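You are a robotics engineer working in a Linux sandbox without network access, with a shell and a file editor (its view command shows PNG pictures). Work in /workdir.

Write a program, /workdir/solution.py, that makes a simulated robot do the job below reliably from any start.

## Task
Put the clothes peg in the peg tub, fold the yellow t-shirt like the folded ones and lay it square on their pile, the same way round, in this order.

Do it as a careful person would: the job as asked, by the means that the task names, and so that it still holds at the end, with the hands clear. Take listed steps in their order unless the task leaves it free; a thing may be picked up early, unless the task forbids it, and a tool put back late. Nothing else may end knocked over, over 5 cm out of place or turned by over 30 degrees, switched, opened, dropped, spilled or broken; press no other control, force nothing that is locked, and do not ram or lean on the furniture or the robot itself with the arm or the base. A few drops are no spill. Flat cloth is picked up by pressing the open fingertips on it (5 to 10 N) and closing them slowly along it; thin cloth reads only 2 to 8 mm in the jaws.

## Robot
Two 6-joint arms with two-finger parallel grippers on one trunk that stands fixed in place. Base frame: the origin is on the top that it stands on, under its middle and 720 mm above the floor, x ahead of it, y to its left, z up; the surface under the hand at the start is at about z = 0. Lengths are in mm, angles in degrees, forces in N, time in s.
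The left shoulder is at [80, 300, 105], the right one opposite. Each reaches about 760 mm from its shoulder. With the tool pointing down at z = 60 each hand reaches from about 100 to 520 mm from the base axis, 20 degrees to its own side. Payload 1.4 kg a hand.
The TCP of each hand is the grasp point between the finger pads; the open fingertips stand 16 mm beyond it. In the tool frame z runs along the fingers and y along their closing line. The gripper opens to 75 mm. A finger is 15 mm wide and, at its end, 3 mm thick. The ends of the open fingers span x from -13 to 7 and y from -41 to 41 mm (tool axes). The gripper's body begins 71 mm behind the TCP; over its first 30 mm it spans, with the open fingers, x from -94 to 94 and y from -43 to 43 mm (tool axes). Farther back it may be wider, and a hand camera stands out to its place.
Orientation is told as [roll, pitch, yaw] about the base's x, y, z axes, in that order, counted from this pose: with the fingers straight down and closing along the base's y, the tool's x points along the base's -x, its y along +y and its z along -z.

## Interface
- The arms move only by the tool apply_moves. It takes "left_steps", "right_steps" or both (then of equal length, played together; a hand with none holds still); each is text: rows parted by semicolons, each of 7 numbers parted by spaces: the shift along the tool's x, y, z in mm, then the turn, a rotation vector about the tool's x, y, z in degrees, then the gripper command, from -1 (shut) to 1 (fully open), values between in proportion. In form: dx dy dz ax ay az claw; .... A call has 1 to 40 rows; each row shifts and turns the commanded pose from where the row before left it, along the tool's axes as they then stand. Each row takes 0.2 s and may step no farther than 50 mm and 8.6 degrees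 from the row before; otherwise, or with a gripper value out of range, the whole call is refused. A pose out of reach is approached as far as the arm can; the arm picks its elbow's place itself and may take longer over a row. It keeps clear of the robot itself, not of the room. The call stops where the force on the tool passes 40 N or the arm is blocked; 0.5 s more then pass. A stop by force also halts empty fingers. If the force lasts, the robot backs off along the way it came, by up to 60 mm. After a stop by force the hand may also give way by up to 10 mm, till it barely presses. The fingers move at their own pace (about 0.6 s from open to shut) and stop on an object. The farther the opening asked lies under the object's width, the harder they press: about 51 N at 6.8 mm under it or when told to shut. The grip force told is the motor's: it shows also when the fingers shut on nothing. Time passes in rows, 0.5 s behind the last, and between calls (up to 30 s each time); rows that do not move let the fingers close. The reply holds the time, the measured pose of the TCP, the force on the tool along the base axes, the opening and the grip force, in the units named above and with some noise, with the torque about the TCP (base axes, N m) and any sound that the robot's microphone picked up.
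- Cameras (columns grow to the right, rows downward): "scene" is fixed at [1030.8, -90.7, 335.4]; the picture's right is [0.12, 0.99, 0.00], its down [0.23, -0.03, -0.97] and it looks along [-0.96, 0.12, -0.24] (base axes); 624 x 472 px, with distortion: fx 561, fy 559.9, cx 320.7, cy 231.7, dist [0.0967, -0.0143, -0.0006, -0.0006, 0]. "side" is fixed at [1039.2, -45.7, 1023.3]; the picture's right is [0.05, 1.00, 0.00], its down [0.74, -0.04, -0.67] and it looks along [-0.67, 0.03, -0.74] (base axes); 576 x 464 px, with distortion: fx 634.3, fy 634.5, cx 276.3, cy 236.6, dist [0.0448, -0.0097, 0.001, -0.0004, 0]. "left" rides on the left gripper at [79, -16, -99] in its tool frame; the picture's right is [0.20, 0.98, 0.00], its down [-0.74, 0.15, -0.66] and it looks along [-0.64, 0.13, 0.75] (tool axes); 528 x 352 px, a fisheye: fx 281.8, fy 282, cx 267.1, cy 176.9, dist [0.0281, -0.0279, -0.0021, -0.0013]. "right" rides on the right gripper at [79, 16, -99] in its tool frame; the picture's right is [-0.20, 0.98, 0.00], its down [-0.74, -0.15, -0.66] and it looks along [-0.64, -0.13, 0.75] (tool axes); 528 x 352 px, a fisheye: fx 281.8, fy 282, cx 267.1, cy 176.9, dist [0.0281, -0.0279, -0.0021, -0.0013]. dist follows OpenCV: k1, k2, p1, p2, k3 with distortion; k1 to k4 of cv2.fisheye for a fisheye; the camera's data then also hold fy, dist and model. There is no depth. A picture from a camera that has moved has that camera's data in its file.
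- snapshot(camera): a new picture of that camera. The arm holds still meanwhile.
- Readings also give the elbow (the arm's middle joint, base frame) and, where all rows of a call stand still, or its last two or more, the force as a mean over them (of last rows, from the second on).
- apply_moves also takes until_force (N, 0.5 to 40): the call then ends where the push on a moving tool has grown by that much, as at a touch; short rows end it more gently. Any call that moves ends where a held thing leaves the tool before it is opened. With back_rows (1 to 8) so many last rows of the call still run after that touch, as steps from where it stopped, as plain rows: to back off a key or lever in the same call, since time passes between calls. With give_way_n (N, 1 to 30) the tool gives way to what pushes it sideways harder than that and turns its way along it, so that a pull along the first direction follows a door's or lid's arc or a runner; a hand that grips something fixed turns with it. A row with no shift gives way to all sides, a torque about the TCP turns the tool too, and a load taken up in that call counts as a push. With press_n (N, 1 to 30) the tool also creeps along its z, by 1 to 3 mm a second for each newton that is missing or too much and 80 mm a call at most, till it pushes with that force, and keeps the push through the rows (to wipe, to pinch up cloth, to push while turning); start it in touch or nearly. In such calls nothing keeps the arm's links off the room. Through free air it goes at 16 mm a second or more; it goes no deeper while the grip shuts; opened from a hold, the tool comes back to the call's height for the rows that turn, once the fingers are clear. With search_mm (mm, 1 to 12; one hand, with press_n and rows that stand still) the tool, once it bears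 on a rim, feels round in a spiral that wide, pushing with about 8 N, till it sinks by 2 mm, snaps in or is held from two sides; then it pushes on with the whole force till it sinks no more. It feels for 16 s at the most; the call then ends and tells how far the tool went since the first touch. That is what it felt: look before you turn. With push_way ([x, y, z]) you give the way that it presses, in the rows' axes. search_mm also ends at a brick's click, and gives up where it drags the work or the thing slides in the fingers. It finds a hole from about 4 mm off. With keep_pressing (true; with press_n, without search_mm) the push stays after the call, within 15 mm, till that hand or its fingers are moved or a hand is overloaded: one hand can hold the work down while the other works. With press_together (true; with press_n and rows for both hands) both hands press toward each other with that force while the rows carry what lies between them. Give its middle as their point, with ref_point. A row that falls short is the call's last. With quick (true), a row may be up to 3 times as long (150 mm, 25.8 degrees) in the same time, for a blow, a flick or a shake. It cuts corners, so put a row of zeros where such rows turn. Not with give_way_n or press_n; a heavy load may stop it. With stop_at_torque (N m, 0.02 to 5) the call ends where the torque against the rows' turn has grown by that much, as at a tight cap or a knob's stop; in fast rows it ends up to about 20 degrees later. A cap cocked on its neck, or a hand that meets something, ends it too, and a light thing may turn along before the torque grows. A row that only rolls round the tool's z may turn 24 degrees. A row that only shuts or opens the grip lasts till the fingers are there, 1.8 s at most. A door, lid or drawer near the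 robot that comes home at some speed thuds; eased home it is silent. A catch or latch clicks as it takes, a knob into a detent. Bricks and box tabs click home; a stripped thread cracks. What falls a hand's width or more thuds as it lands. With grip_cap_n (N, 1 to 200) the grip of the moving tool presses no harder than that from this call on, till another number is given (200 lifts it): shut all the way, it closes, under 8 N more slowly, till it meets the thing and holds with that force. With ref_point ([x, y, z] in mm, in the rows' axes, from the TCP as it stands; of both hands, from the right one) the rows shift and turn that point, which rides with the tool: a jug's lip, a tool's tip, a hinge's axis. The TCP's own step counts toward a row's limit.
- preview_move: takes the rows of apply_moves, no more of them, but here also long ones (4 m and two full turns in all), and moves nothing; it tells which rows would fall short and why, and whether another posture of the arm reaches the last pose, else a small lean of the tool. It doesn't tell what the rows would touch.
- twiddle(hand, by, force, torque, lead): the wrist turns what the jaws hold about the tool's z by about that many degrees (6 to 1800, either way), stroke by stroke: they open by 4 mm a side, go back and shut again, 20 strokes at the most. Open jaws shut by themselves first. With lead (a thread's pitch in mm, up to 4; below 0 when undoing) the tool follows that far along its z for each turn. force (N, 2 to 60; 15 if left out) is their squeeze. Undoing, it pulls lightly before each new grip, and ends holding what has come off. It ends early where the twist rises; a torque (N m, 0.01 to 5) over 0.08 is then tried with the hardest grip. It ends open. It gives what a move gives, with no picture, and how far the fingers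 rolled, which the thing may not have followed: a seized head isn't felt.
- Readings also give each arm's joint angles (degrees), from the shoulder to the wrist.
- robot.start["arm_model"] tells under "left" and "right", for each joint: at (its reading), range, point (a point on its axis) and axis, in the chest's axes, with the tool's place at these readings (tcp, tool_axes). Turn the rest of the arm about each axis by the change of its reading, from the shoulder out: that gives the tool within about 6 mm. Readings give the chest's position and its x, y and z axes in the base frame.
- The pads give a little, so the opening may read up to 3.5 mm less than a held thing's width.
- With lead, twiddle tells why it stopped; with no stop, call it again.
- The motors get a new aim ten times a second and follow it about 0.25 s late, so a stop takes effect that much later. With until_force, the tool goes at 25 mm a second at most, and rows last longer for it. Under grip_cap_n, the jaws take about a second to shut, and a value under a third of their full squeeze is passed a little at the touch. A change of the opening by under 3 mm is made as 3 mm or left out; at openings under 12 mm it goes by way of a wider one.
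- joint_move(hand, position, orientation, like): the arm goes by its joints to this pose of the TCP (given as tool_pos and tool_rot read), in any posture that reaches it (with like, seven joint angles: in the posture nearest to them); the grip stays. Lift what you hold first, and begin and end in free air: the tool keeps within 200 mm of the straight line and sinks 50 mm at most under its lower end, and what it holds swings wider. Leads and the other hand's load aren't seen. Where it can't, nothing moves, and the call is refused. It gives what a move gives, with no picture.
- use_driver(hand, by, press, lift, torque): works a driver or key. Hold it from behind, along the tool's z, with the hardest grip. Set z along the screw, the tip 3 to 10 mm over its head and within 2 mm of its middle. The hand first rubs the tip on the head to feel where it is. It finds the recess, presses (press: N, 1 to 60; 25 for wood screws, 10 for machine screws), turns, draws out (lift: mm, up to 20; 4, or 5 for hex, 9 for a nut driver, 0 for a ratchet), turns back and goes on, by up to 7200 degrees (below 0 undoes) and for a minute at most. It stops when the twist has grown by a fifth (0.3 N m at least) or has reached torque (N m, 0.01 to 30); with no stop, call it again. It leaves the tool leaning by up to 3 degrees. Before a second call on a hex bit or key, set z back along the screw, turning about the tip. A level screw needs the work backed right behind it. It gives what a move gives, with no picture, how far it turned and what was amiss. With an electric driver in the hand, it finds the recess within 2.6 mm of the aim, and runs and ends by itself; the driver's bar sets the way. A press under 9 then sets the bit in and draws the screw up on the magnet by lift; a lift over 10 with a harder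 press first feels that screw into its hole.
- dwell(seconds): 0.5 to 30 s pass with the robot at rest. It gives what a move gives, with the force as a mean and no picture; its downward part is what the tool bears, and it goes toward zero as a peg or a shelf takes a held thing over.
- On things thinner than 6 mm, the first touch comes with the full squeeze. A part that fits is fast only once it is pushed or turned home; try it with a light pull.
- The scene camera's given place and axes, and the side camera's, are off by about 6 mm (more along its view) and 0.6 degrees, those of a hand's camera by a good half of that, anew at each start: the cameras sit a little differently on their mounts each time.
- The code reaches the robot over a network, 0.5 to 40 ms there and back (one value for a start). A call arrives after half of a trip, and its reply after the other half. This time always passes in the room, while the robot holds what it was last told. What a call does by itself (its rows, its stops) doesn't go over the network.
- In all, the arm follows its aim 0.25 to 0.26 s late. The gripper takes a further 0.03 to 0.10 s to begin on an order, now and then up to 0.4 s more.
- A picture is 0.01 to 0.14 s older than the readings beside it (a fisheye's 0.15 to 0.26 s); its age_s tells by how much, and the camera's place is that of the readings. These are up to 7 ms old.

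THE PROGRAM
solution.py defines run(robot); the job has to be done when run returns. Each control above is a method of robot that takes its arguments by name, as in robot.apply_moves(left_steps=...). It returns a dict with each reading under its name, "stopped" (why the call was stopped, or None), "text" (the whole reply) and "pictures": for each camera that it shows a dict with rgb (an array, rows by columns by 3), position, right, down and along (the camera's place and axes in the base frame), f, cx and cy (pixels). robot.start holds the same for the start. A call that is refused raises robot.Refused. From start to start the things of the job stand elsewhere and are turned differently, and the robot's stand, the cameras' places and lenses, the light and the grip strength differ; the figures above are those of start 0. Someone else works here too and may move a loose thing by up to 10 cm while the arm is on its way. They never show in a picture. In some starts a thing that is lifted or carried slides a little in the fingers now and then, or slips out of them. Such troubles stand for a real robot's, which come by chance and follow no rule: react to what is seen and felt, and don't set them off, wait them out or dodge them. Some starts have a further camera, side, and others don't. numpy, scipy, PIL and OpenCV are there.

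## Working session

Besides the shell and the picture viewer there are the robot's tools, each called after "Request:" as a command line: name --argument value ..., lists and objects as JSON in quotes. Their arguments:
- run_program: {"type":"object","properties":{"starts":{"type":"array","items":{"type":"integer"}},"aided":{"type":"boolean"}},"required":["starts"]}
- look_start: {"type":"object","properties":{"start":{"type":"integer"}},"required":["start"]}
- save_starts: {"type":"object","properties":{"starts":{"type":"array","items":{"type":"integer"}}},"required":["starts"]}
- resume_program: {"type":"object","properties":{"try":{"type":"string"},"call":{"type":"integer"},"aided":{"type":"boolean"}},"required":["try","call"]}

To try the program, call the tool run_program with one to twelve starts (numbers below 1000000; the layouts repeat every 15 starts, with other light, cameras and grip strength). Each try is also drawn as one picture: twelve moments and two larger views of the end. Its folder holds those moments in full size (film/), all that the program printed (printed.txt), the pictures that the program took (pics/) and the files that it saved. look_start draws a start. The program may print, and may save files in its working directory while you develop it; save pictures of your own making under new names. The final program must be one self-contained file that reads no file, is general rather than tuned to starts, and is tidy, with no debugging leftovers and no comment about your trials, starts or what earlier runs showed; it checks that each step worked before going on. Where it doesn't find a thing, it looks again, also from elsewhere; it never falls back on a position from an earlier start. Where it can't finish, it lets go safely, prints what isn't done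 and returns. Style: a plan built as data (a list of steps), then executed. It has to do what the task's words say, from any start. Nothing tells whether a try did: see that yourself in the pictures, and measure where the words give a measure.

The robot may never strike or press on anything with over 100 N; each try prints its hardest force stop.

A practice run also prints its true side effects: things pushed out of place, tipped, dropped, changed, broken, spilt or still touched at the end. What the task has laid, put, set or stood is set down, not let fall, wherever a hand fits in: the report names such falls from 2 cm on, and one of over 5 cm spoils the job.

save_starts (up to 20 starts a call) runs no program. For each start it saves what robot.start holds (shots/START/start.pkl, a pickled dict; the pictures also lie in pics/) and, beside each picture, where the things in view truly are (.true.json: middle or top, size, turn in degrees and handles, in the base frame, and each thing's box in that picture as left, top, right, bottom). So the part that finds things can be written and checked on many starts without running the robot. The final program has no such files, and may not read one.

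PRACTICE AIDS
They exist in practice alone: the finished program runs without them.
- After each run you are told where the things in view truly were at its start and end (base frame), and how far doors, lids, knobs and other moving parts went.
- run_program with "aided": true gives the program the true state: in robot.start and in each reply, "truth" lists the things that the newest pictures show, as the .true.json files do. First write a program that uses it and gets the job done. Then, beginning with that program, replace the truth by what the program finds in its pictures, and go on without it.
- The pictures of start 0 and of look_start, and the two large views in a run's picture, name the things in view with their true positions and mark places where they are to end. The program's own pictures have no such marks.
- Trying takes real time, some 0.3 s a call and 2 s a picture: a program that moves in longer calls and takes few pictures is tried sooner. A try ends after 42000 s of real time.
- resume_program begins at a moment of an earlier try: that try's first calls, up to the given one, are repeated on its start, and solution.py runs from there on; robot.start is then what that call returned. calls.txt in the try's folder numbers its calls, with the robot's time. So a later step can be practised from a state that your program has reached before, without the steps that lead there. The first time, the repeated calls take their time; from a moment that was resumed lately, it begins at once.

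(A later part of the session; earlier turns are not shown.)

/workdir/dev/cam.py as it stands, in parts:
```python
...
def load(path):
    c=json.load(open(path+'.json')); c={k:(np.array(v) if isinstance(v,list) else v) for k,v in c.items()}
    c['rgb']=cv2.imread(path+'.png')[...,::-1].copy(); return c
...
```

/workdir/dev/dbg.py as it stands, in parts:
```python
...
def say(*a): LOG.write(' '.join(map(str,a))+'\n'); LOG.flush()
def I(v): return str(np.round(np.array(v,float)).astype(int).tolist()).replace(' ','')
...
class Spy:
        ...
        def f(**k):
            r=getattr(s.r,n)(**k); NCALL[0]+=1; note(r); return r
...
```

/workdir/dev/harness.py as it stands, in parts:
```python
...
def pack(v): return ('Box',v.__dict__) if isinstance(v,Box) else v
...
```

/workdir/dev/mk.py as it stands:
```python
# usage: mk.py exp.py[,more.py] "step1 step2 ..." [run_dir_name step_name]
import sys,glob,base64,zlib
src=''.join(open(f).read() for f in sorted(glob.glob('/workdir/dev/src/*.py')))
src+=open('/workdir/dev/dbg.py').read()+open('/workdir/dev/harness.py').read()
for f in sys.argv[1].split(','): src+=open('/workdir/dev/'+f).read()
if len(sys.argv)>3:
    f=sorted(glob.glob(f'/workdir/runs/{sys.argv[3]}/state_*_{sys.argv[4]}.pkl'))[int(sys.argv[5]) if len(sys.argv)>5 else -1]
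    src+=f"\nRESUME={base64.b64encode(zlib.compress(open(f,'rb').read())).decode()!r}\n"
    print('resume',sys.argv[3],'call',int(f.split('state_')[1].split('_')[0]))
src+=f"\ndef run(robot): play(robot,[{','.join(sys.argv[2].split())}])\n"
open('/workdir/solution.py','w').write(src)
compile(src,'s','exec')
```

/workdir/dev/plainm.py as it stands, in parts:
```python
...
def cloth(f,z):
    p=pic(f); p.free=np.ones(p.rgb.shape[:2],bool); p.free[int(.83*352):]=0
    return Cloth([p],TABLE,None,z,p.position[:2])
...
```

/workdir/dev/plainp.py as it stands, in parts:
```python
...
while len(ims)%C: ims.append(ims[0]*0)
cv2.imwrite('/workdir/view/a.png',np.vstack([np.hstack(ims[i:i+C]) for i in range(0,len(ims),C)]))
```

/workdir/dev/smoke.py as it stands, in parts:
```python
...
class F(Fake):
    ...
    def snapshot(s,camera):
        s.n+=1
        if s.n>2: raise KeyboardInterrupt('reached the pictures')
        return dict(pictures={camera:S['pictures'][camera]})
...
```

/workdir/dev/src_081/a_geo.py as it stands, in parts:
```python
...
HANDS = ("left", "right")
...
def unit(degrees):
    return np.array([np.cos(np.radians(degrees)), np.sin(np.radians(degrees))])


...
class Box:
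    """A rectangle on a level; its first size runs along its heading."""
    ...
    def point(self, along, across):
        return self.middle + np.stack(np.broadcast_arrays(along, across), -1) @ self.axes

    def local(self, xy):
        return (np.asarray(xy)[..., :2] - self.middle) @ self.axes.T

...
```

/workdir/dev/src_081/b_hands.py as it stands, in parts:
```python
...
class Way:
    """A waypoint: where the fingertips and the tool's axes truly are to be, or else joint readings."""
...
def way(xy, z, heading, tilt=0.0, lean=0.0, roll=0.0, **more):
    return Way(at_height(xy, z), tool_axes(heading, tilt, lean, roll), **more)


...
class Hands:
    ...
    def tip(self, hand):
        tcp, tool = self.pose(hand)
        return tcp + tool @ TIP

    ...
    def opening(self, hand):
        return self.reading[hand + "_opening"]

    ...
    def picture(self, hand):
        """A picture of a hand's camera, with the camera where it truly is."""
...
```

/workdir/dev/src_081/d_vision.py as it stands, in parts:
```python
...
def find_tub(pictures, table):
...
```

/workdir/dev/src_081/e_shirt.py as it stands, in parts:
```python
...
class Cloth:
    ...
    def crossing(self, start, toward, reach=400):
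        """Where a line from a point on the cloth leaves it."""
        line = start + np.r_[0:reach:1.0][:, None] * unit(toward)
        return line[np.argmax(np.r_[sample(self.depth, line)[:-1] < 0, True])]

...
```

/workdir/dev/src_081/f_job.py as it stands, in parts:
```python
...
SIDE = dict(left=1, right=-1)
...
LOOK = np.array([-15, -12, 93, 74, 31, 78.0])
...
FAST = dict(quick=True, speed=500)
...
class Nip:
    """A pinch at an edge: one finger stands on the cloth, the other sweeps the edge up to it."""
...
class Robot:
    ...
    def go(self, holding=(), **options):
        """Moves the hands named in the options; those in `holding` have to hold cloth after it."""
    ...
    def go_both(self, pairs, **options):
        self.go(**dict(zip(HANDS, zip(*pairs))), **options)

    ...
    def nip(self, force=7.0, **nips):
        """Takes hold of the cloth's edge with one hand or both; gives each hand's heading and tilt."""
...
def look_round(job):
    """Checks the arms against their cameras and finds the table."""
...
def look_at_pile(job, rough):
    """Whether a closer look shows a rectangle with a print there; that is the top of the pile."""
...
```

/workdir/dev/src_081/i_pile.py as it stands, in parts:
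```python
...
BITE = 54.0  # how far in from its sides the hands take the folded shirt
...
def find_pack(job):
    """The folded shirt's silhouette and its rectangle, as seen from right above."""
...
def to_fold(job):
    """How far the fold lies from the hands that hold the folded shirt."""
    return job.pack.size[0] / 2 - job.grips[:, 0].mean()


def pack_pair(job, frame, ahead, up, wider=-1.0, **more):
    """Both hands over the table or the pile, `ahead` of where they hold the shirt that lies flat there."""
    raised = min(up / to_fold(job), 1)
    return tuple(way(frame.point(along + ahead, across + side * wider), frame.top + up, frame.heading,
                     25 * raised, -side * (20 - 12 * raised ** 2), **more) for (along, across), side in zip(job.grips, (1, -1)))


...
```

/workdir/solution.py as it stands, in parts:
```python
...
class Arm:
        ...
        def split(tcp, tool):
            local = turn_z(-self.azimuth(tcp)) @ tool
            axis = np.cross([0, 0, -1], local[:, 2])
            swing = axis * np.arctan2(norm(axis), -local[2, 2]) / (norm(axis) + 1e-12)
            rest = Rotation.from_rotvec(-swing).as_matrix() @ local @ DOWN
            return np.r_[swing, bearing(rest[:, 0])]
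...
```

```bash
cd /workdir; for r in 063 064 065; do echo $r; grep -A14 "== lay_on_pile" runs/${r}_start174/log.txt | grep " nip \| lay_on" | cut -c1-200 | tail -7; grep -n "BITE\b" runs/${r}_start174/solution.py | cut -c1-190 | head -5; done; grep -B3 -A3 "nip.*op7.7.*op8.2\|nip.*op8.0.*op4.9\|nip.*op7.8.*op7.8" runs/077_start230/log.txt | grep "nip\|lay_on" | cut -c1-190; cat dev/dbg.py | head -50
```

```text
063
[176 729s 243+1.9] nip |l [218,82,79]e[0,-1,1] h-6 t6 lv-6 F[1,0,3] op58.5 |r [197,-108,82]e[0,3,4] h-6 t6 lv6 F[3,0,4] op58.5
[177 730s 243+0.7] nip |l [219,82,42]e[1,0,1] h-6 t6 lv-6 F[1,-1,4] op58.5 |r [198,-109,46]e[1,2,4] h-6 t6 lv6 F[3,4,3] op58.5
[178 733s 244+0.7] nip |l [218,83,18]e[0,0,0] h-6 t6 lv-6 F[1,-1,2] op58.5 |r [197,-111,17]e[0,0,-1] h-6 t6 lv6 F[0,3,3] op58.5
[179 759s 246+2.0] nip |l [215,61,1]e[-1,5,2] h-6 t6 lv-6 F[0,4,11] op7.8 |r [200,-87,2]e[0,-2,4] h-6 t6 lv6 F[0,-5,14] op6.0
[180 796s 249+3.1] lay_on_pile |l [345,47,262]e[-3,-2,-1] h-9 t30 lv-8 F[-6,5,-10] op7.0 |r [332,-102,264]e[-1,2,1] h-3 t30 lv9 F[6,2,7] op3.4
[182 830s 252+3.2] lay_on_pile |l [423,309,274]e[-1,-2,-1] h-12 t31 lv1 F[-2,0,-4] op7.0 |r [393,157,272]e[-2,-3,-2] h-5 t54 lv35 F[-1,-3,-3] op3.4
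[184 863s 255+2.8] lay_on_pile |l [257,344,122]e[2,-2,2] h-14 t21 lv-19 F[0,0,2] op7.0 |r [229,196,119]e[4,0,-1] h-9 t21 lv19 F[4,10,5] op3.4
064
[179 204s 246+2.0] nip stopped in row 7 (left hand): the arm was blocked (arm near the other arm); the commanded pose is now the measured one |l [222,54,5]e[2,7,6] h-6 t6 lv-6 F[-3,4,1] op6.8 |r [211,
[180 216s 247+1.4] nip |l [222,80,34]e[-2,1,-4] h-6 t4 lv-4 F[-2,0,-3] op67.6 |r [201,-109,30]e[-4,-3,-8] h-6 t4 lv4 F[-1,-3,-2] op67.6
[181 219s 248+0.7] nip |l [225,79,23]e[1,0,4] h-6 t5 lv-5 F[-2,0,2] op67.6 |r [206,-106,21]e[2,0,3] h-6 t5 lv5 F[4,3,1] op67.6
[182 239s 250+2.0] nip stopped in row 7 (left hand): the arm was blocked (arm near the other arm); the commanded pose is now the measured one |l [221,58,6]e[1,11,5] h-6 t5 lv-5 F[1,-2,3] op8.1 |r [207
[183 251s 251+1.3] nip |l [223,78,32]e[-1,-1,-6] h-6 t5 lv-5 F[0,-1,-2] op67.6 |r [202,-106,33]e[-2,0,-5] h-6 t5 lv5 F[-1,2,-5] op67.6
[184 256s 252+0.9] nip |l [224,80,21]e[0,1,3] h-6 t5 lv-5 F[-1,0,0] op67.6 |r [205,-106,20]e[1,0,2] h-6 t5 lv5 F[-4,-4,-1] op67.6
[185 276s 254+1.9] nip stopped in row 7 (left hand): the arm was blocked (arm near the other arm); the commanded pose is now the measured one |l [221,61,7]e[1,13,2] h-6 t5 lv-5 F[1,-2,2] op7.8 |r [209
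065
[176 7s 243+1.9] nip |l [225,79,79]e[1,-1,0] h-6 t5 lv-5 F[0,0,2] op67.9 |r [204,-104,83]e[0,2,4] h-6 t6 lv6 F[2,0,3] op68.4
[177 8s 243+0.7] nip |l [225,79,42]e[1,0,1] h-6 t5 lv-5 F[2,-4,3] op67.9 |r [204,-104,44]e[0,2,3] h-6 t5 lv5 F[0,0,1] op68.4
[178 13s 244+0.7] nip |l [224,80,19]e[0,0,1] h-6 t5 lv-5 F[1,0,3] op67.9 |r [205,-107,17]e[0,-1,-1] h-6 t5 lv5 F[-5,-3,-2] op68.4
[179 43s 246+2.0] nip |l [220,50,1]e[0,2,1] h-6 t17 lv-17 F[-1,3,10] op7.3 |r [209,-75,2]e[1,-1,3] h-6 t17 lv17 F[-1,-4,12] op7.8
[180 102s 249+3.2] lay_on_pile |l [345,31,256]e[-3,-4,0] h-9 t30 lv-9 F[4,-5,8] op7.0 |r [337,-84,257]e[0,3,1] h-4 t28 lv8 F[-3,-2,-4] op7.3
[182 150s 252+3.2] lay_on_pile |l [419,293,267]e[-1,-2,-1] h-11 t29 lv0 F[0,0,0] op7.0 |r [397,173,265]e[-1,-3,-3] h-4 t55 lv37 F[4,8,7] op7.3
[184 198s 255+2.6] lay_on_pile |l [258,327,120]e[0,-2,2] h-14 t20 lv-19 F[-2,-2,1] op7.0 |r [239,210,119]e[4,1,1] h-9 t21 lv20 F[2,6,4] op7.3
[360 5086s 481+1.9] nip |l [213,83,80]e[1,0,2] h-7 t5 lv-5 F[-3,2,-1] op67.8 |r [189,-106,79]e[3,4,1] h-7 t6 lv6 F[2,0,3] op68.3
[361 5086s 482+0.8] nip |l [213,83,44]e[2,1,2] h-7 t5 lv-5 F[-1,0,2] op67.8 |r [186,-106,42]e[0,4,1] h-7 t6 lv6 F[0,0,2] op68.3
[362 5091s 483+0.7] nip |l [212,83,18]e[0,0,0] h-7 t5 lv-5 F[3,-2,2] op67.8 |r [186,-111,19]e[0,-1,1] h-7 t5 lv5 F[1,1,2] op68.3
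[363 5133s 485+2.5] nip |l [209,55,-5]e[1,5,-4] h-7 t16 lv-16 F[2,0,10] op7.7 |r [192,-83,1]e[2,-5,2] h-8 t16 lv16 F[0,-3,15] op8.2
[364 5186s 488+3.0] lay_on_pile |l [312,38,233]e[0,-3,-1] h-11 t28 lv-9 F[-3,2,-5] op7.5 |r [293,-92,233]e[-3,4,-1] h-4 t26 lv8 F[-4,-4,-8] op4.4
[517 6580s 705+1.7] nip |l [207,76,82]e[1,-1,4] h-7 t5 lv-5 F[1,-1,3] op68.2 |r [186,-102,78]e[4,2,0] h-8 t6 lv6 F[3,0,3] op68.0
[518 6581s 706+0.8] nip |l [206,77,44]e[0,-1,2] h-7 t5 lv-5 F[3,-2,2] op68.2 |r [184,-99,43]e[2,4,2] h-7 t6 lv6 F[2,3,3] op68.0
[519 6584s 706+0.7] nip |l [206,78,18]e[-1,0,-1] h-7 t5 lv-5 F[0,0,2] op68.2 |r [183,-105,18]e[1,-2,0] h-7 t5 lv5 F[1,0,3] op68.0
[520 6614s 709+2.5] nip |l [204,54,-6]e[2,8,-5] h-7 t15 lv-15 F[-1,2,9] op8.0 |r [189,-75,0]e[2,-3,1] h-8 t16 lv16 F[0,-1,11] op4.9
[690 7868s 943+1.7] nip |l [212,83,80]e[-2,-1,2] h1 t5 lv-5 F[3,-1,2] op67.8 |r [218,-109,81]e[-1,0,3] h1 t6 lv6 F[2,1,2] op68.2
[691 7868s 944+0.8] nip |l [213,82,43]e[-2,-2,2] h1 t5 lv-5 F[1,0,4] op67.8 |r [218,-109,44]e[-1,0,3] h1 t6 lv6 F[4,3,2] op68.2
[692 7873s 944+0.7] nip |l [214,85,18]e[0,1,0] h1 t5 lv-5 F[1,-1,2] op67.8 |r [220,-111,17]e[1,-1,-1] h1 t4 lv4 F[2,1,2] op68.2
[693 7902s 946+1.9] nip |l [218,58,-5]e[2,6,-4] h1 t16 lv-16 F[1,1,10] op7.8 |r [218,-84,-1]e[0,-6,0] h1 t15 lv15 F[1,-3,11] op7.8
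[694 7952s 949+3.0] lay_on_pile |l [331,57,258]e[1,-2,0] h-3 t33 lv-12 F[-4,2,-5] op7.7 |r [328,-80,257]e[-3,1,-1] h5 t30 lv10 F[-5,-4,-8] op4.1


import time, pickle, sys
LOG=open('log.txt','w'); T0=time.time(); THINGS={}; NCALL=[0]; REC=[]; CL=[]
def say(*a): LOG.write(' '.join(map(str,a))+'\n'); LOG.flush()
def I(v): return str(np.round(np.array(v,float)).astype(int).tolist()).replace(' ','')
def note(r):
    for t in r.get('truth') or []:
        n=t['name']
        if n.startswith('folded'): n+=str(int(t['centre'][2]//21))
        THINGS[n]=t
class Spy:
    def __init__(s,robot,start=None): s.r=robot; s.start=start or robot.start; s.Refused=robot.Refused; note(robot.start)
    def __getattr__(s,n):
        def f(**k):
            r=getattr(s.r,n)(**k); NCALL[0]+=1; note(r); return r
        return f
_move=Hands.move
def move(self,ways,*a,**k):
    t=self.reading['clock']; ok=_move(self,ways,*a,**k); L=self.reading; s=THINGS.get('yellow t-shirt'); f=sys._getframe(1)
    while f.f_code.co_name in('go','go_both'): f=f.f_back
    def one(h):
        p,R=self.pose(h); y=R[:,1]; w=[w for w in ways[h] if w.tip is not None]
        return f"|{h[0]} {I(self.tip(h))}"+(f"e{I(self.tip(h)-w[-1].tip)}" if w else '')+f" h{self.heading(h):.0f} t{np.degrees(np.arccos(-R[2,2])):.0f} lv{np.degrees(np.arcsin(y[2])):.0f} F{I(L[h+'_ft_force'])} op{L[h+'_opening']}"
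    say(f"[{NCALL[0]} {time.time()-T0:.0f}s {L['clock']:.0f}+{L['clock']-t:.1f}] {f.f_code.co_name}",*[x[:170] for x in L['text'].split('\n') if not x.startswith(('stops so far','left_','right_','left joints','right joints','chest','clock'))],*[one(h) for h in ways],*(['T',I(np.array(s['own_corners']+[s['neck']]))] if s and f.f_code.co_name in('overlook','view','stretch') else []))
    if f.f_code.co_name.startswith(SNAP) and ok: snap(self)
    return ok
SNAP=()
Hands.move=move
_pic=Hands.picture
def picture(self,hand):
    p=_pic(self,hand); p.call=NCALL[0]; p.truth=dict(THINGS); REC.append(p); return p
Hands.picture=picture
def dump(job):
    pickle.dump(dict(pics=[p.__dict__ for p in REC],errors={h:job.hands.arms[h].errors for h in HANDS},boxes={k:v.__dict__ for k,v in job.__dict__.items() if isinstance(v,Box)}),open('rec.pkl','wb'))
def snap(hands):
    try: hands.robot.snapshot(camera='side')
    except Exception as e: hands.robot.snapshot(camera='scene')
```

```bash
cd /workdir; cat > dev/x9.py <<'EOF'
def hems(job,what):
    job.hands.robot.snapshot(camera='scene'); t=THINGS['yellow t-shirt']; c=np.array(t['own_corners']+[t['neck']]); f=job.pack
    print(what,I(np.c_[f.local(c),c[:,2]]),'tips',I([np.r_[f.local(job.hands.tip(h)),job.hands.tip(h)[2]] for h in HANDS]),[job.hands.opening(h) for h in HANDS])
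def trial(job):
    hands,(cloth,pack)=job.hands,find_pack(job)
    job.go(left=[Way(joints=LOOK)], **FAST)
    held = pack.point(pack.size[0] / 2 - np.clip(job.under - 45, 145, pack.size[0] - 55), 0)
    edges={h:cloth.crossing(held, pack.heading + s * 90) for h,s in SIDE.items()}
    print('edges',I([pack.local(e) for e in edges.values()]))
    def mk(h,deeper=0,depth=BITE,**k): return Nip(edges[h]-deeper*unit(pack.heading+SIDE[h]*90),pack.heading-SIDE[h]*90,pack.heading,depth,**k)
    VARIANT(job,mk,pack)
    job.grips = np.array([pack.local(hands.tip(hand)) for hand in HANDS]); hems(job,'nipped')
    for h in HANDS: hands.picture(h)
    job.go_both([pack_pair(job, pack, 5, 55)], speed=135); hems(job,'55')
    for h in HANDS: hands.picture(h)
    L=to_fold(job); job.go_both([pack_pair(job,pack,0.2*L,0.75*L),pack_pair(job,pack,0.7*L,62+L+40)],speed=135); hems(job,'hung')
    for h in HANDS: hands.picture(h)
import builtins
def print(*a): builtins.print(*a); say(*a)
def lean_out(job,h,pack,by=24):
    t=job.hands.tip(h); job.go(**{h:[way(t[:2],t[2]+6,pack.heading,0,-SIDE[h]*by)]},fine=True,touching=True,speed=100)
def base(job,mk,pack): job.nip(10.0,**{h:mk(h,thick=6,swing=12) for h in HANDS})
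def seq(job,mk,pack,thick=5,force=10.,**k):
    job.nip(force,left=mk('left',thick=thick,**k)); lean_out(job,'left',pack); job.nip(force,right=mk('right',thick=thick,**k))
EOF
echo "VARIANT=base" > dev/x9v.py; python3 dev/mk.py x9.py,x9v.py trial 080_start250 bring_pile 0
```

```text
resume 080_start250 call 183
```

Request:
resume_program --try "080_start250" --call 183 --aided true

```text
start 250: the program ran to its end; ended at 260 s after 19 calls; force stops 0; side effects: st pile was pushed out of place; st tee is still touched; picture: runs/082_start250/film.png
truly, at the start (base frame, mm): clothes peg middle [374.0, -14.0, 9.0], turned 114.0 degrees; tub top [228.0, -201.0, 4.0], turned 34.0 degrees; yellow t-shirt middle [216.0, 217.0, 26.0], its own corners (two of the hem, then the upper outer ends) [[264.0, 251.0, 6.0], [249.0, 200.0, 2.0], [199.0, 247.0, 1.0], [250.0, 75.0, 7.0]], the middle of its top edge [185.0, 170.0, 2.0], 20% lying open; peg tub middle [228.0, -201.0, 25.0], turned 34.0 degrees; chute plate middle [375.0, -535.0, 35.0], turned 90.0 degrees; coin plate middle [315.0, -535.0, 38.0], turned 90.0 degrees; parts block middle [283.0, -535.0, 24.0], turned 90.0 degrees; price sign middle [263.0, -535.0, 48.0], turned 90.0 degrees; dosing wheel middle [113.0, -535.0, 21.0], turned 90.0 degrees; coin box middle [292.0, -661.0, 51.0], turned 105.0 degrees; folded yellow t-shirt middle [173.0, 626.0, 31.0], turned 88.0 degrees; folded yellow t-shirt middle [177.0, 630.0, 52.0], turned 87.0 degrees; folded yellow t-shirt middle [179.0, 634.0, 10.0], turned 86.0 degrees
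truly, at the end (base frame, mm): clothes peg middle [371.0, -302.0, 13.0], turned -7.0 degrees; tub top [373.0, -304.0, 4.0], turned -1.0 degrees; yellow t-shirt middle [380.0, 29.0, 255.0], its own corners (two of the hem, then the upper outer ends) [[338.0, -3.0, 223.0], [329.0, 73.0, 253.0], [384.0, 86.0, 242.0], [412.0, -27.0, 230.0]], the middle of its top edge [308.0, 21.0, 223.0], 16% lying open; folded yellow t-shirt middle [277.0, 297.0, 52.0], turned 80.0 degrees; folded yellow t-shirt middle [275.0, 311.0, 31.0], turned 81.0 degrees; folded yellow t-shirt middle [280.0, 318.0, 10.0], turned 79.0 degrees; peg tub middle [373.0, -304.0, 25.0], turned -1.0 degrees
edges [[-57,110],[-57,-107]]
nipped [[-79,-14,7],[-65,45,12],[38,20,5],[61,-32,6],[-113,-4,7]] tips [[-58,67,-2],[-56,-60,-1]] [7.0, 5.7]
55 [[-81,-28,16],[-59,47,39],[24,44,19],[48,-40,9],[-104,-2,32]] tips [[-54,66,53],[-53,-59,52]] [6.5, 4.9]
hung [[58,-27,223],[56,49,252],[113,58,242],[129,-58,230],[29,-1,222]] tips [[58,64,271],[62,-59,272]] [6.5, 4.9]
```

```bash
cd /workdir; cat dev/plain_081.py > solution.py; ls runs/082_start250/pics/*.png | xargs -n1 basename | tr '\n' ' '; cat > dev/tile.py <<'EOF'
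# tile.py cols files...
import sys,cv2,numpy as np,os
C=int(sys.argv[1]); W=int(os.environ.get('W',528)); ims=[]
for f in sys.argv[2:]:
    im=cv2.imread(f); im=cv2.resize(im,(W,W*2//3)); cv2.putText(im,f.split('/')[1][-3:]+':'+os.path.basename(f)[:-4],(5,18),0,.6,(255,255,255),2); ims.append(im)
while len(ims)%C: ims.append(ims[0]*0)
cv2.imwrite('/workdir/view/a.png',np.vstack([np.hstack(ims[i:i+C]) for i in range(0,len(ims),C)]))
EOF
python3 dev/tile.py 3 $(ls runs/082_start250/pics/*.png | tail -9); grep -n "come undone" -A8 runs/077_start230/log.txt | grep "T \[\|^.*pack " | cut -c1-250
```

```text
215_left.png 218_left.png 224_scene.png 225_left.png 226_right.png 228_scene.png 229_left.png 230_right.png 232_scene.png 233_left.png 234_right.png 353-[371 5339s 502+1.9] overlook |l [325,189,339] h97 t65 lv-41 F[3,1,4] op75.0 |r [326,-192,343] h-100 t63 lv36 F[4,-4,5] op75.0 T [[265,-8,6],[302,27,28],[342,-15,5],[319,-71,9],[217,-15,2]]
355-[374 5342s 504+1.9] find_pack |r [253,-474,392] h-42 t63 lv5 F[-2,1,-8] op75.0
356-[375 5344s 506+3.0] view |l [193,-94,306] h-190 t42 lv27 F[0,3,-5] op0.0 T [[265,-8,6],[302,27,28],[342,-15,5],[319,-71,9],[217,-15,2]]
693-[698 8018s 955+1.9] overlook |l [327,187,333] h97 t64 lv-41 F[0,-2,-1] op74.6 |r [328,-188,336] h-100 t63 lv36 F[4,-3,5] op74.6 T [[314,-78,6],[304,31,8],[341,-11,29],[337,-42,39],[258,-7,4]]
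```

View /workdir/view/a.png

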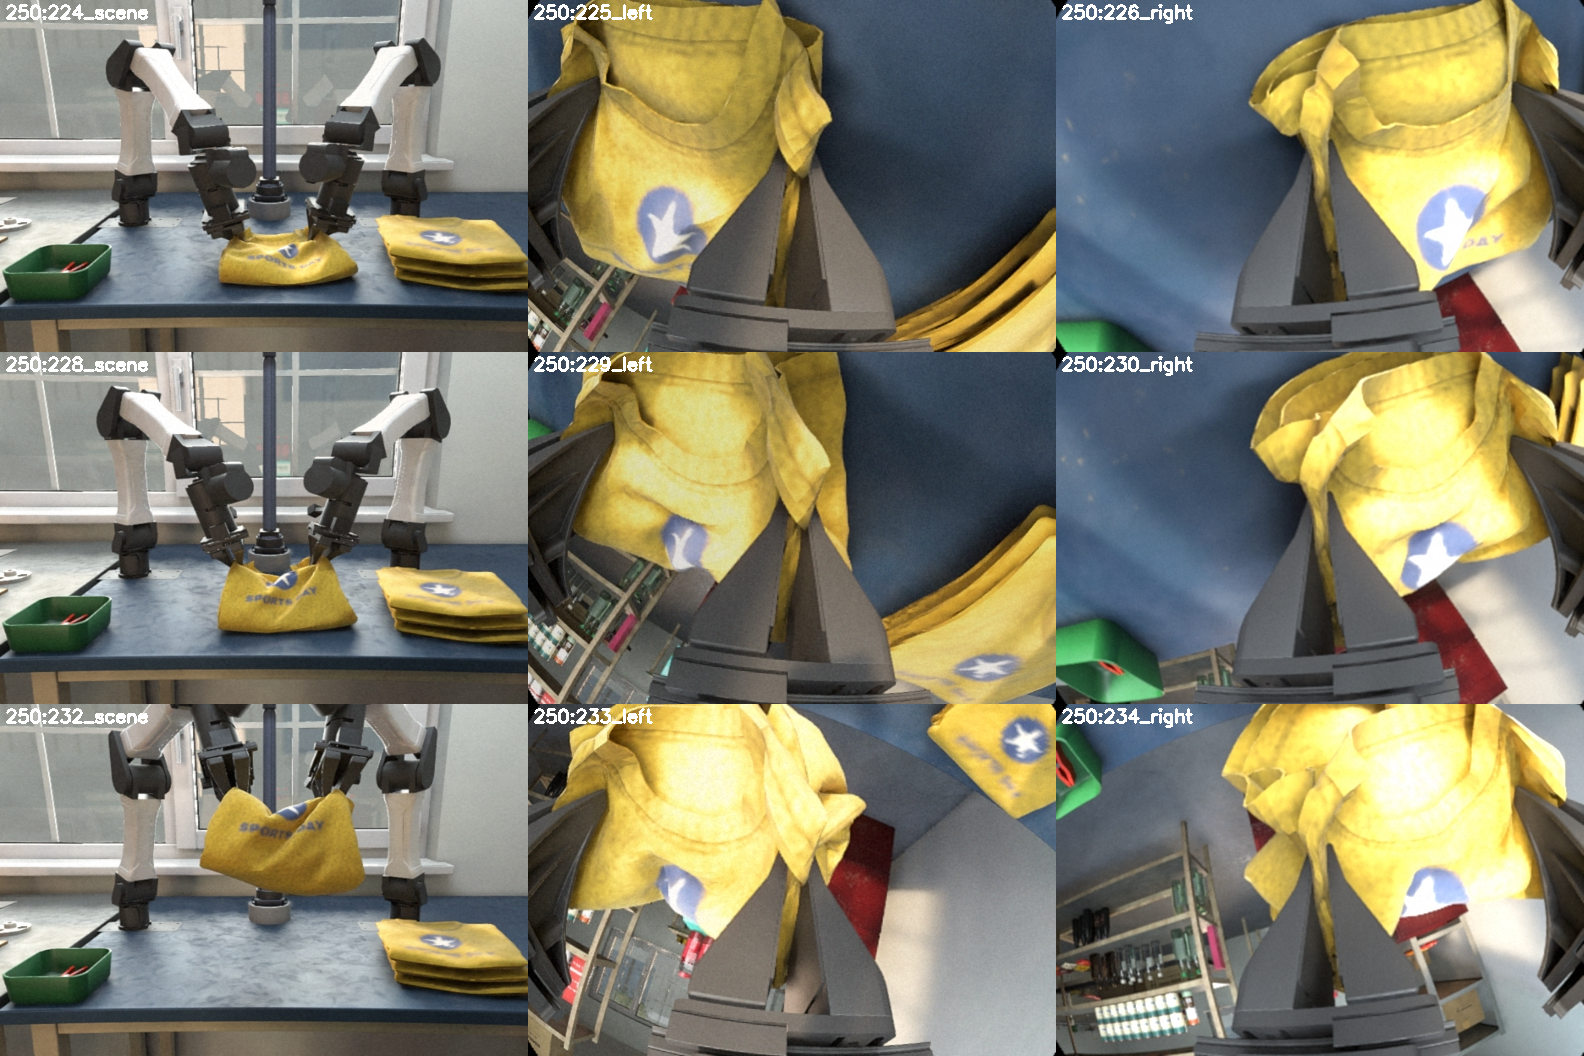

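```bash
cd /workdir; ls runs/081_start305/film runs/081_start300/film | tr '\n' ' '; echo; tail -62 runs/081_start305/calls.txt | awk '{printf "%s:%s%s ",$1,$2,substr($4,1,1)}'; echo; ls runs/081_start305/pics/*.png | tail -16 | xargs -n1 basename | tr '\n' ' '; echo; ls runs/081_start300/pics/*left.png | xargs -n1 basename | tr '\n' ' '
```

```text
runs/081_start300/film: 00_0s.png 01_26s.png 02_68s.png 03_94s.png 04_116s.png 05_165s.png 06_208s.png 07_292s.png 08_361s.png 09_431s.png 10_595s.png 11_654s.png  runs/081_start305/film: 00_0s.png 01_17s.png 02_45s.png 03_61s.png 04_80s.png 05_99s.png 06_121s.png 07_148s.png 08_176s.png 09_212s.png 10_251s.png 11_291s.png 
159:202.1a 160:207.3a 161:208.8a 162:209.6a 163:212.3a 164:212.3s 165:213.2a 166:214.5a 167:214.5s 168:217.3a 169:219.1a 170:219.8a 171:220.6a 172:223.0a 173:224.2a 174:226.5a 175:229.9a 176:232.4a 177:233.4a 178:235.6a 179:237.2a 180:238.3a 181:239.3a 182:240.8a 183:241.9a 184:242.8a 185:244.8a 186:247.5a 187:247.5s 188:248.4a 189:249.3a 190:249.4s 191:251.0a 192:252.0a 193:253.5a 194:258.7a 195:260.2a 196:260.9a 197:262.1a 198:262.1s 199:264.4a 200:265.3a 201:266.8a 202:270.6a 203:272.1a 204:272.9a 205:274.6a 206:274.6s 207:276.5a 208:276.5s 209:277.7a 210:277.7s 211:278.8a 212:279.9a 213:282.5a 214:285.1a 215:285.8a 216:287.9a 217:289.1a 218:289.1s 219:289.2s 220:291.4a 
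163_left.png 164_right.png 166_left.png 167_right.png 178_left.png 181_left.png 191_left.png 194_left.png 216_left.png 219_left.png 228_left.png 237_left.png 239_right.png 241_right.png 250_right.png 251_right.png 
000_left.png 003_left.png 007_left.png 010_left.png 013_left.png 017_left.png 020_left.png 023_left.png 027_left.png 031_left.png 033_left.png 036_left.png 038_left.png 081_left.png 093_left.png 114_left.png 138_left.png 141_left.png 153_left.png 167_left.png 170_left.png 183_left.png 186_left.png 195_left.png 199_left.png 221_left.png 226_left.png 237_left.png 239_left.png 248_left.png 256_left.png 265_left.png 274_left.png 282_left.png 291_left.png 293_left.png 310_left.png 312_left.png 349_left.png 366_left.png 385_left.png 388_left.png 399_left.png 412_left.png 415_left.png 427_left.png 430_left.png 438_left.png 442_left.png 463_left.png 466_left.png 474_left.png 483_left.png 491_left.png 499_left.png 508_left.png 516_left.png 
```

View /workdir/runs/081_start305/film.png

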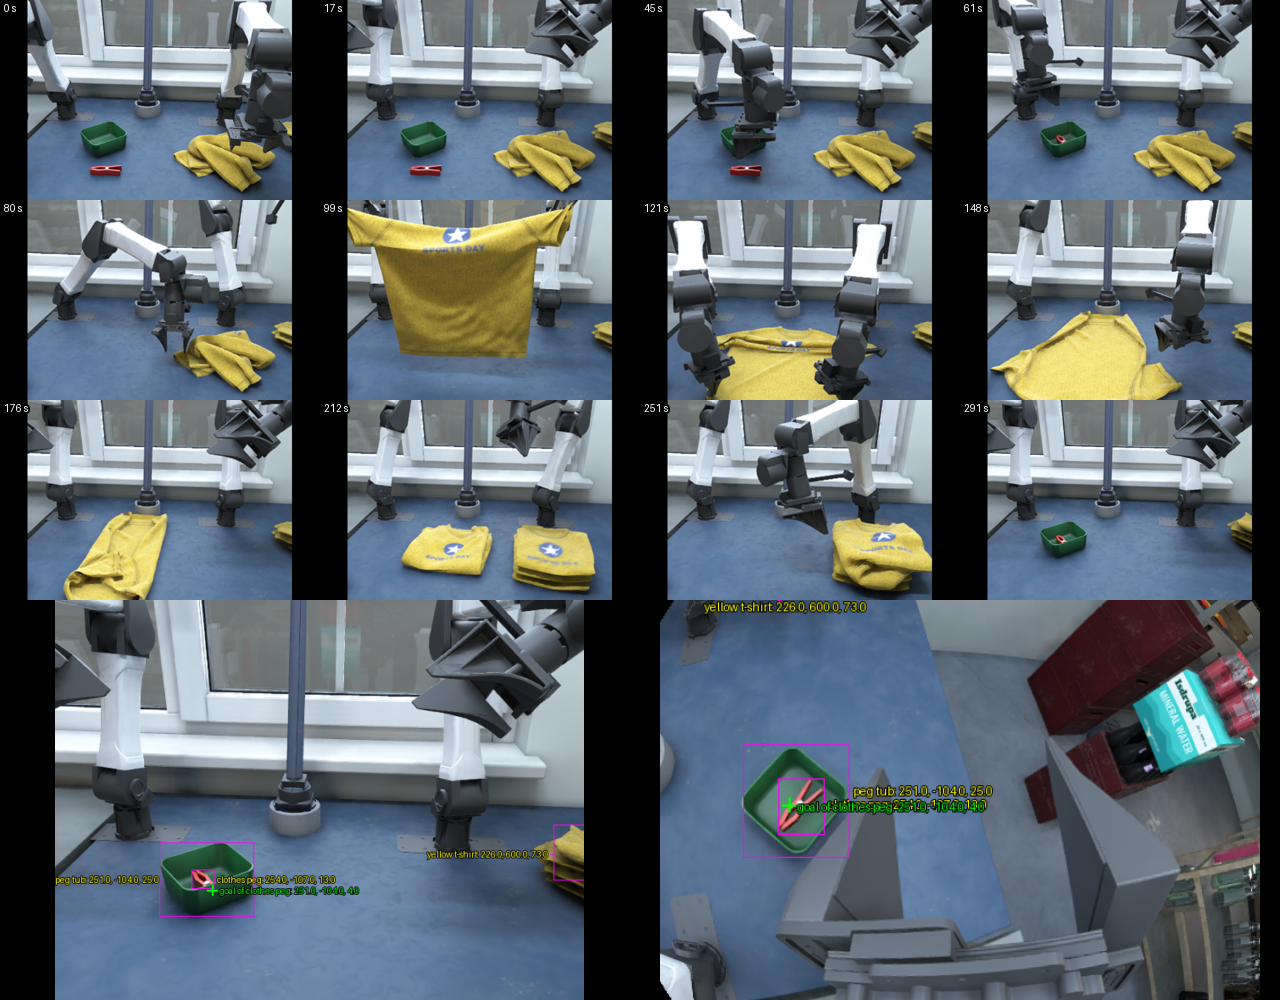

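```bash
cd /workdir; cat >> dev/x9.py <<'EOF'
def rebuild(job):
    look_round(job); job.tub=find_tub(job.pictures,job.table)
    assert look_at_pile(job,Box(np.array([300.,280]),-15.,np.array([222.,200]),62.))
    job.pack=Box(np.array([270.,0]),0.,np.array([230.,215])); job.under=236.; job.packs=1; job.deeper=dict.fromkeys(HANDS,0.)
    job.pile_home=job.pile
EOF
echo "VARIANT=base" > dev/x9v.py; python3 dev/mk.py x9.py,x9v.py "rebuild trial"; grep -n "class Box" -A10 dev/src/*.py | head -14
```

```text
dev/src/a_geo.py:79:class Box:
dev/src/a_geo.py-80-    """A rectangle on a level; its first size runs along its heading."""
dev/src/a_geo.py-81-    middle: np.ndarray
dev/src/a_geo.py-82-    heading: float
dev/src/a_geo.py-83-    size: np.ndarray
dev/src/a_geo.py-84-    top: float = 0.0
dev/src/a_geo.py-85-
dev/src/a_geo.py-86-    @property
dev/src/a_geo.py-87-    def axes(self):
dev/src/a_geo.py-88-        return np.array([unit(self.heading), unit(self.heading + 90)])
dev/src/a_geo.py-89-
```

Request:
resume_program --try "081_start305" --call 164 --aided true

```text
start 305: the program crashed; ended at 212 s after 0 calls; force stops 0; side effects: st pile was pushed out of place; picture: runs/083_start305/film.png
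truly, at the start (base frame, mm): clothes peg middle [381.0, -64.0, 9.0], turned -85.0 degrees; tub top [251.0, -104.0, 4.0], turned -49.0 degrees; yellow t-shirt middle [300.0, 264.0, 26.0], its own corners (two of the hem, then the upper outer ends) [[357.0, 282.0, 6.0], [326.0, 238.0, 2.0], [294.0, 299.0, 1.0], [287.0, 119.0, 7.0]], the middle of its top edge [256.0, 230.0, 2.0], 20% lying open; price sign middle [363.0, -535.0, 48.0], turned 90.0 degrees; coin plate middle [415.0, -535.0, 38.0], turned 90.0 degrees; parts block middle [383.0, -535.0, 24.0], turned 90.0 degrees; centre rod middle [310.0, -535.0, 70.0], turned 90.0 degrees; peg tub middle [251.0, -104.0, 25.0], turned -49.0 degrees; chute plate middle [475.0, -535.0, 35.0], turned 90.0 degrees; dosing wheel middle [213.0, -535.0, 21.0], turned 90.0 degrees; folded yellow t-shirt middle [211.0, 564.0, 31.0], turned 121.0 degrees; folded yellow t-shirt middle [213.0, 570.0, 52.0], turned 120.0 degrees; folded yellow t-shirt middle [213.0, 572.0, 10.0], turned 118.0 degrees; coin box middle [392.0, -661.0, 51.0], turned 105.0 degrees; domed lid middle [248.0, -665.0, 24.0], turned 90.0 degrees
truly, at the end (base frame, mm): clothes peg middle [480.0, -303.0, 13.0], turned -180.0 degrees; yellow t-shirt middle [270.0, -16.0, 14.0], its own corners (two of the hem, then the upper outer ends) [[177.0, -47.0, 10.0], [223.0, 47.0, 7.0], [245.0, -55.0, 12.0], [279.0, -83.0, 21.0]], the middle of its top edge [142.0, 2.0, 2.0], 30% lying open; folded yellow t-shirt middle [301.0, 279.0, 52.0], turned 83.0 degrees; folded yellow t-shirt middle [296.0, 278.0, 31.0], turned 85.0 degrees; folded yellow t-shirt middle [301.0, 282.0, 10.0], turned 81.0 degrees; centre rod middle [310.0, -535.0, 70.0], turned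 90.0 degrees; price sign middle [363.0, -535.0, 48.0], turned 90.0 degrees; dosing wheel middle [213.0, -535.0, 21.0], turned 90.0 degrees; coin plate middle [415.0, -535.0, 38.0], turned 90.0 degrees; parts block middle [383.0, -535.0, 24.0], turned 90.0 degrees; domed lid middle [248.0, -665.0, 24.0], turned 90.0 degrees; chute plate middle [475.0, -535.0, 35.0], turned 90.0 degrees; coin box middle [392.0, -661.0, 51.0], turned 105.0 degrees
truly, parts that move: window handle turns from 0 (shut) to 90 (open) degrees: 0 at the start, 0 to 0 on the way, 0 at the end
Traceback (most recent call last):
  File "solution.py", line 2123, in run
    def run(robot): play(robot,[rebuild,trial])
                    ~~~~^^^^^^^^^^^^^^^^^^^^^^^
  File "solution.py", line 2085, in play
    job=make_job(robot,Robot)
  File "solution.py", line 2075, in make_job
    if RESUME is None: return cls(Spy(robot))
                              ~~~^^^^^^^^^^^^
  File "solution.py", line 984, in __init__
    self.hands = Hands(robot)
                 ~~~~~^^^^^^^
  File "solution.py", line 338, in __init__
    self.mounts = {h: self.mount(h, Picture(robot.start["pictures"][h])) for h in HANDS}
                                            ~~~~~~~~~~~~~~~~~~~~~~~^^^
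KeyError: 'right'
```

Request:
save_starts --starts '[305,304]'

```text
shots/305: start.pkl, pics/000_scene.true.json, pics/000_right.true.json, pics/000_left.true.json, pics/000_side.true.json
shots/304: start.pkl, pics/000_scene.true.json, pics/000_right.true.json, pics/000_left.true.json, pics/000_side.true.json
```

```bash
cd /workdir; cat > dev/mkarm.py <<'EOF'
# mkarm.py START: writes dev/xarm.py, which lets a dev build resume a plain run
import pickle,sys
S=pickle.load(open(f'/workdir/shots/{sys.argv[1]}/start.pkl','rb'))
import numpy as np
def plain(v):
    if isinstance(v,dict): return {k:plain(x) for k,x in v.items()}
    if isinstance(v,(list,tuple,np.ndarray)): return [plain(x) for x in v]
    return v.item() if isinstance(v,np.generic) else v
open('/workdir/dev/xarm.py','w').write(f'''
ARM={plain({k:S[k] for k in ("arm_model","chest position")})!r}
def make_job(robot,cls):
    r=dict(robot.dwell(seconds=0.5)); r.update(ARM); r['pictures']={{h:robot.snapshot(camera=h)['pictures'][h] for h in HANDS}}
    return cls(Spy(robot,r))
''')
EOF
python3 dev/mkarm.py 305; python3 dev/mk.py xarm.py,x9.py,x9v.py "rebuild trial"
```

```text
(no output)
```

Request:
resume_program --try "081_start305" --call 164 --aided true

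```text
start 305: the program ran to its end; ended at 240 s after 32 calls; force stops 0; side effects: st pile was pushed out of place; picture: runs/085_start305/film.png
truly, at the start (base frame, mm): clothes peg middle [381.0, -64.0, 9.0], turned -85.0 degrees; tub top [251.0, -104.0, 4.0], turned -49.0 degrees; yellow t-shirt middle [300.0, 264.0, 26.0], its own corners (two of the hem, then the upper outer ends) [[357.0, 282.0, 6.0], [326.0, 238.0, 2.0], [294.0, 299.0, 1.0], [287.0, 119.0, 7.0]], the middle of its top edge [256.0, 230.0, 2.0], 20% lying open; price sign middle [363.0, -535.0, 48.0], turned 90.0 degrees; coin plate middle [415.0, -535.0, 38.0], turned 90.0 degrees; parts block middle [383.0, -535.0, 24.0], turned 90.0 degrees; centre rod middle [310.0, -535.0, 70.0], turned 90.0 degrees; peg tub middle [251.0, -104.0, 25.0], turned -49.0 degrees; chute plate middle [475.0, -535.0, 35.0], turned 90.0 degrees; dosing wheel middle [213.0, -535.0, 21.0], turned 90.0 degrees; folded yellow t-shirt middle [211.0, 564.0, 31.0], turned 121.0 degrees; folded yellow t-shirt middle [213.0, 570.0, 52.0], turned 120.0 degrees; folded yellow t-shirt middle [213.0, 572.0, 10.0], turned 118.0 degrees; coin box middle [392.0, -661.0, 51.0], turned 105.0 degrees; domed lid middle [248.0, -665.0, 24.0], turned 90.0 degrees
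truly, at the end (base frame, mm): clothes peg middle [480.0, -303.0, 13.0], turned -180.0 degrees; tub top [480.0, -299.0, 4.0], turned -90.0 degrees; yellow t-shirt middle [270.0, -16.0, 14.0], its own corners (two of the hem, then the upper outer ends) [[177.0, -47.0, 10.0], [223.0, 47.0, 7.0], [245.0, -55.0, 12.0], [279.0, -83.0, 21.0]], the middle of its top edge [142.0, 2.0, 2.0], 30% lying open; folded yellow t-shirt middle [301.0, 279.0, 52.0], turned 83.0 degrees; folded yellow t-shirt middle [296.0, 278.0, 31.0], turned 85.0 degrees; folded yellow t-shirt middle [301.0, 282.0, 10.0], turned 81.0 degrees; peg tub middle [480.0, -299.0, 25.0], turned -90.0 degrees; centre rod middle [310.0, -535.0, 70.0], turned 90.0 degrees
truly, parts that move: window handle turns from 0 (shut) to 90 (open) degrees: 0 at the start, 0 to 0 on the way, 0 at the end
```

```bash
cd /workdir; ls runs | tail -4; tail -12 runs/085_start305/log.txt | cut -c1-200; cat runs/084*/printed.txt | tail -5
```

```text
081_start311
082_start250
083_start305
085_start305
[23 28s 230+1.6] look_round |l [343,193,337] h97 t62 lv-36 F[0,0,1] op74.9 |r [344,-192,339] h-97 t62 lv36 F[0,0,0] op74.6
[26 44s 239+8.9] view |l [341,190,336] h99 t39 lv-37 F[-2,-1,-3] op74.9 T [[177,-47,10],[223,47,7],[245,-55,12],[279,-83,21],[142,2,2]]
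[28 46s 240+1.2] view |l [272,294,314] h139 t46 lv-27 F[2,-2,2] op74.9 T [[177,-47,10],[223,47,7],[245,-55,12],[279,-83,21],[142,2,2]]
FAILED Traceback (most recent call last):
  File "solution.py", line 2088, in play
    say('==',f.__name__); f(job); save_state(job,f.__name__)
                          ~^^^^^
  File "solution.py", line 2123, in rebuild
    assert look_at_pile(job,Box(np.array([300.,280]),-15.,np.array([222.,200]),62.))
           ~~~~~~~~~~~~^^^^^^^^^^^^^^^^^^^^^^^^^^^^^^^^^^^^^^^^^^^^^^^^^^^^^^^^^^^^^
AssertionError
cat: 'runs/084*/printed.txt': No such file or directory
```

```bash
cd /workdir; sed -i 's/    assert look_at_pile(job,Box.*/    job.pile=Box(np.array([305.,277]),-7.,np.array([222.,200]),62.); job.pile_top=62.; job.pack=Box(np.array([270.,0]),0.,np.array([230.,215])); see_pile(job)/' dev/x9.py; python3 dev/mk.py xarm.py,x9.py,x9v.py "rebuild trial"
```

```text
(no output)
```

Request:
resume_program --try "081_start305" --call 164 --aided true

```text
start 305: the program ran to its end; ended at 258 s after 50 calls; force stops 0; side effects: st pile was pushed out of place; st tee is still touched; picture: runs/086_start305/film.png
truly, at the start (base frame, mm): clothes peg middle [381.0, -64.0, 9.0], turned -85.0 degrees; tub top [251.0, -104.0, 4.0], turned -49.0 degrees; yellow t-shirt middle [300.0, 264.0, 26.0], its own corners (two of the hem, then the upper outer ends) [[357.0, 282.0, 6.0], [326.0, 238.0, 2.0], [294.0, 299.0, 1.0], [287.0, 119.0, 7.0]], the middle of its top edge [256.0, 230.0, 2.0], 20% lying open; price sign middle [363.0, -535.0, 48.0], turned 90.0 degrees; coin plate middle [415.0, -535.0, 38.0], turned 90.0 degrees; parts block middle [383.0, -535.0, 24.0], turned 90.0 degrees; centre rod middle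 [310.0, -535.0, 70.0], turned 90.0 degrees; peg tub middle [251.0, -104.0, 25.0], turned -49.0 degrees; chute plate middle [475.0, -535.0, 35.0], turned 90.0 degrees; dosing wheel middle [213.0, -535.0, 21.0], turned 90.0 degrees; folded yellow t-shirt middle [211.0, 564.0, 31.0], turned 121.0 degrees; folded yellow t-shirt middle [213.0, 570.0, 52.0], turned 120.0 degrees; folded yellow t-shirt middle [213.0, 572.0, 10.0], turned 118.0 degrees; coin box middle [392.0, -661.0, 51.0], turned 105.0 degrees; domed lid middle [248.0, -665.0, 24.0], turned 90.0 degrees
truly, at the end (base frame, mm): clothes peg middle [480.0, -303.0, 13.0], turned -180.0 degrees; tub top [480.0, -299.0, 4.0], turned -90.0 degrees; yellow t-shirt middle [374.0, -6.0, 244.0], its own corners (two of the hem, then the upper outer ends) [[320.0, 53.0, 70.0], [362.0, 37.0, 266.0], [365.0, 6.0, 190.0], [339.0, -99.0, 233.0]], the middle of its top edge [293.0, -5.0, 226.0], 17% lying open; folded yellow t-shirt middle [301.0, 279.0, 52.0], turned 83.0 degrees; folded yellow t-shirt middle [296.0, 278.0, 31.0], turned 85.0 degrees; folded yellow t-shirt middle [301.0, 282.0, 10.0], turned 81.0 degrees; peg tub middle [480.0, -299.0, 25.0], turned -90.0 degrees
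truly, parts that move: window handle turns from 0 (shut) to 90 (open) degrees: 0 at the start, 0 to 0 on the way, 0 at the end
edges [[-58,115],[-58,-116]]
nipped [[-86,-30,5],[-46,61,4],[-17,-37,11],[19,-62,19],[-124,11,2]] tips [[-56,72,-5],[-58,-76,-10]] [8.3, 5.1]
55 [[-89,-22,7],[-39,63,47],[-22,-25,6],[10,-62,20],[-112,10,39]] tips [[-52,71,53],[-53,-75,53]] [8.0, 5.1]
hung [[53,71,68],[92,63,265],[99,31,191],[81,-76,233],[27,16,226]] tips [[61,69,275],[60,-73,273]] [8.0, 5.1]
```

```bash
cd /workdir; tail -14 runs/086_start305/log.txt | cut -c1-200; python3 dev/tile.py 3 $(ls runs/086_start305/pics/*.png | tail -9)
```

```text
== trial
[29 48s 244+0.9] find_pack |r [251,-484,388] h-42 t63 lv5 F[1,0,1] op74.6
[30 49s 245+1.3] view |l [236,-73,300] h-185 t41 lv25 F[-1,1,-3] op0.0 T [[177,-47,10],[223,47,7],[245,-55,12],[279,-83,21],[142,2,2]]
[32 53s 248+2.9] trial |l [324,193,334] h96 t64 lv-42 F[0,-2,-4] op0.0
edges [[-58,115],[-58,-116]]
[33 54s 250+1.8] nip |l [214,84,81]e[-1,-1,3] h-5 t6 lv-6 F[4,-5,4] op68.2 |r [195,-109,81]e[-2,1,3] h-5 t6 lv6 F[2,0,3] op67.5
[34 55s 250+0.7] nip |l [213,84,44]e[-2,-1,2] h-5 t5 lv-5 F[1,-1,2] op68.2 |r [196,-109,43]e[-1,1,2] h-5 t6 lv6 F[2,2,3] op67.5
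[35 58s 251+0.8] nip |l [215,84,18]e[0,-1,0] h-5 t5 lv-5 F[0,0,2] op68.2 |r [199,-111,17]e[2,-2,-1] h-5 t5 lv5 F[-2,-3,0] op67.5
[36 98s 254+2.5] nip |l [215,60,-5]e[3,7,-4] h-5 t15 lv-15 F[0,2,9] op8.3 |r [200,-87,-10]e[-1,-10,-9] h-5 t14 lv14 F[1,-1,6] op5.1
nipped [[-86,-30,5],[-46,61,4],[-17,-37,11],[19,-62,19],[-124,11,2]] tips [[-56,72,-5],[-58,-76,-10]] [8.3, 5.1]
[40 125s 255+1.2] trial |l [219,58,53]e[-1,0,-2] h-8 t20 lv-19 F[2,-1,-1] op8.0 |r [205,-87,53]e[0,0,-2] h-3 t20 lv18 F[5,1,1] op5.1
55 [[-89,-22,7],[-39,63,47],[-22,-25,6],[10,-62,20],[-112,10,39]] tips [[-52,71,53],[-53,-75,53]] [8.0, 5.1]
[44 170s 258+2.7] trial |l [331,46,275]e[-3,-2,2] h-10 t35 lv-13 F[-6,4,-9] op8.0 |r [317,-95,273]e[-1,2,0] h-1 t33 lv12 F[-4,-3,-8] op5.1
hung [[53,71,68],[92,63,265],[99,31,191],[81,-76,233],[27,16,226]] tips [[61,69,275],[60,-73,273]] [8.0, 5.1]
```

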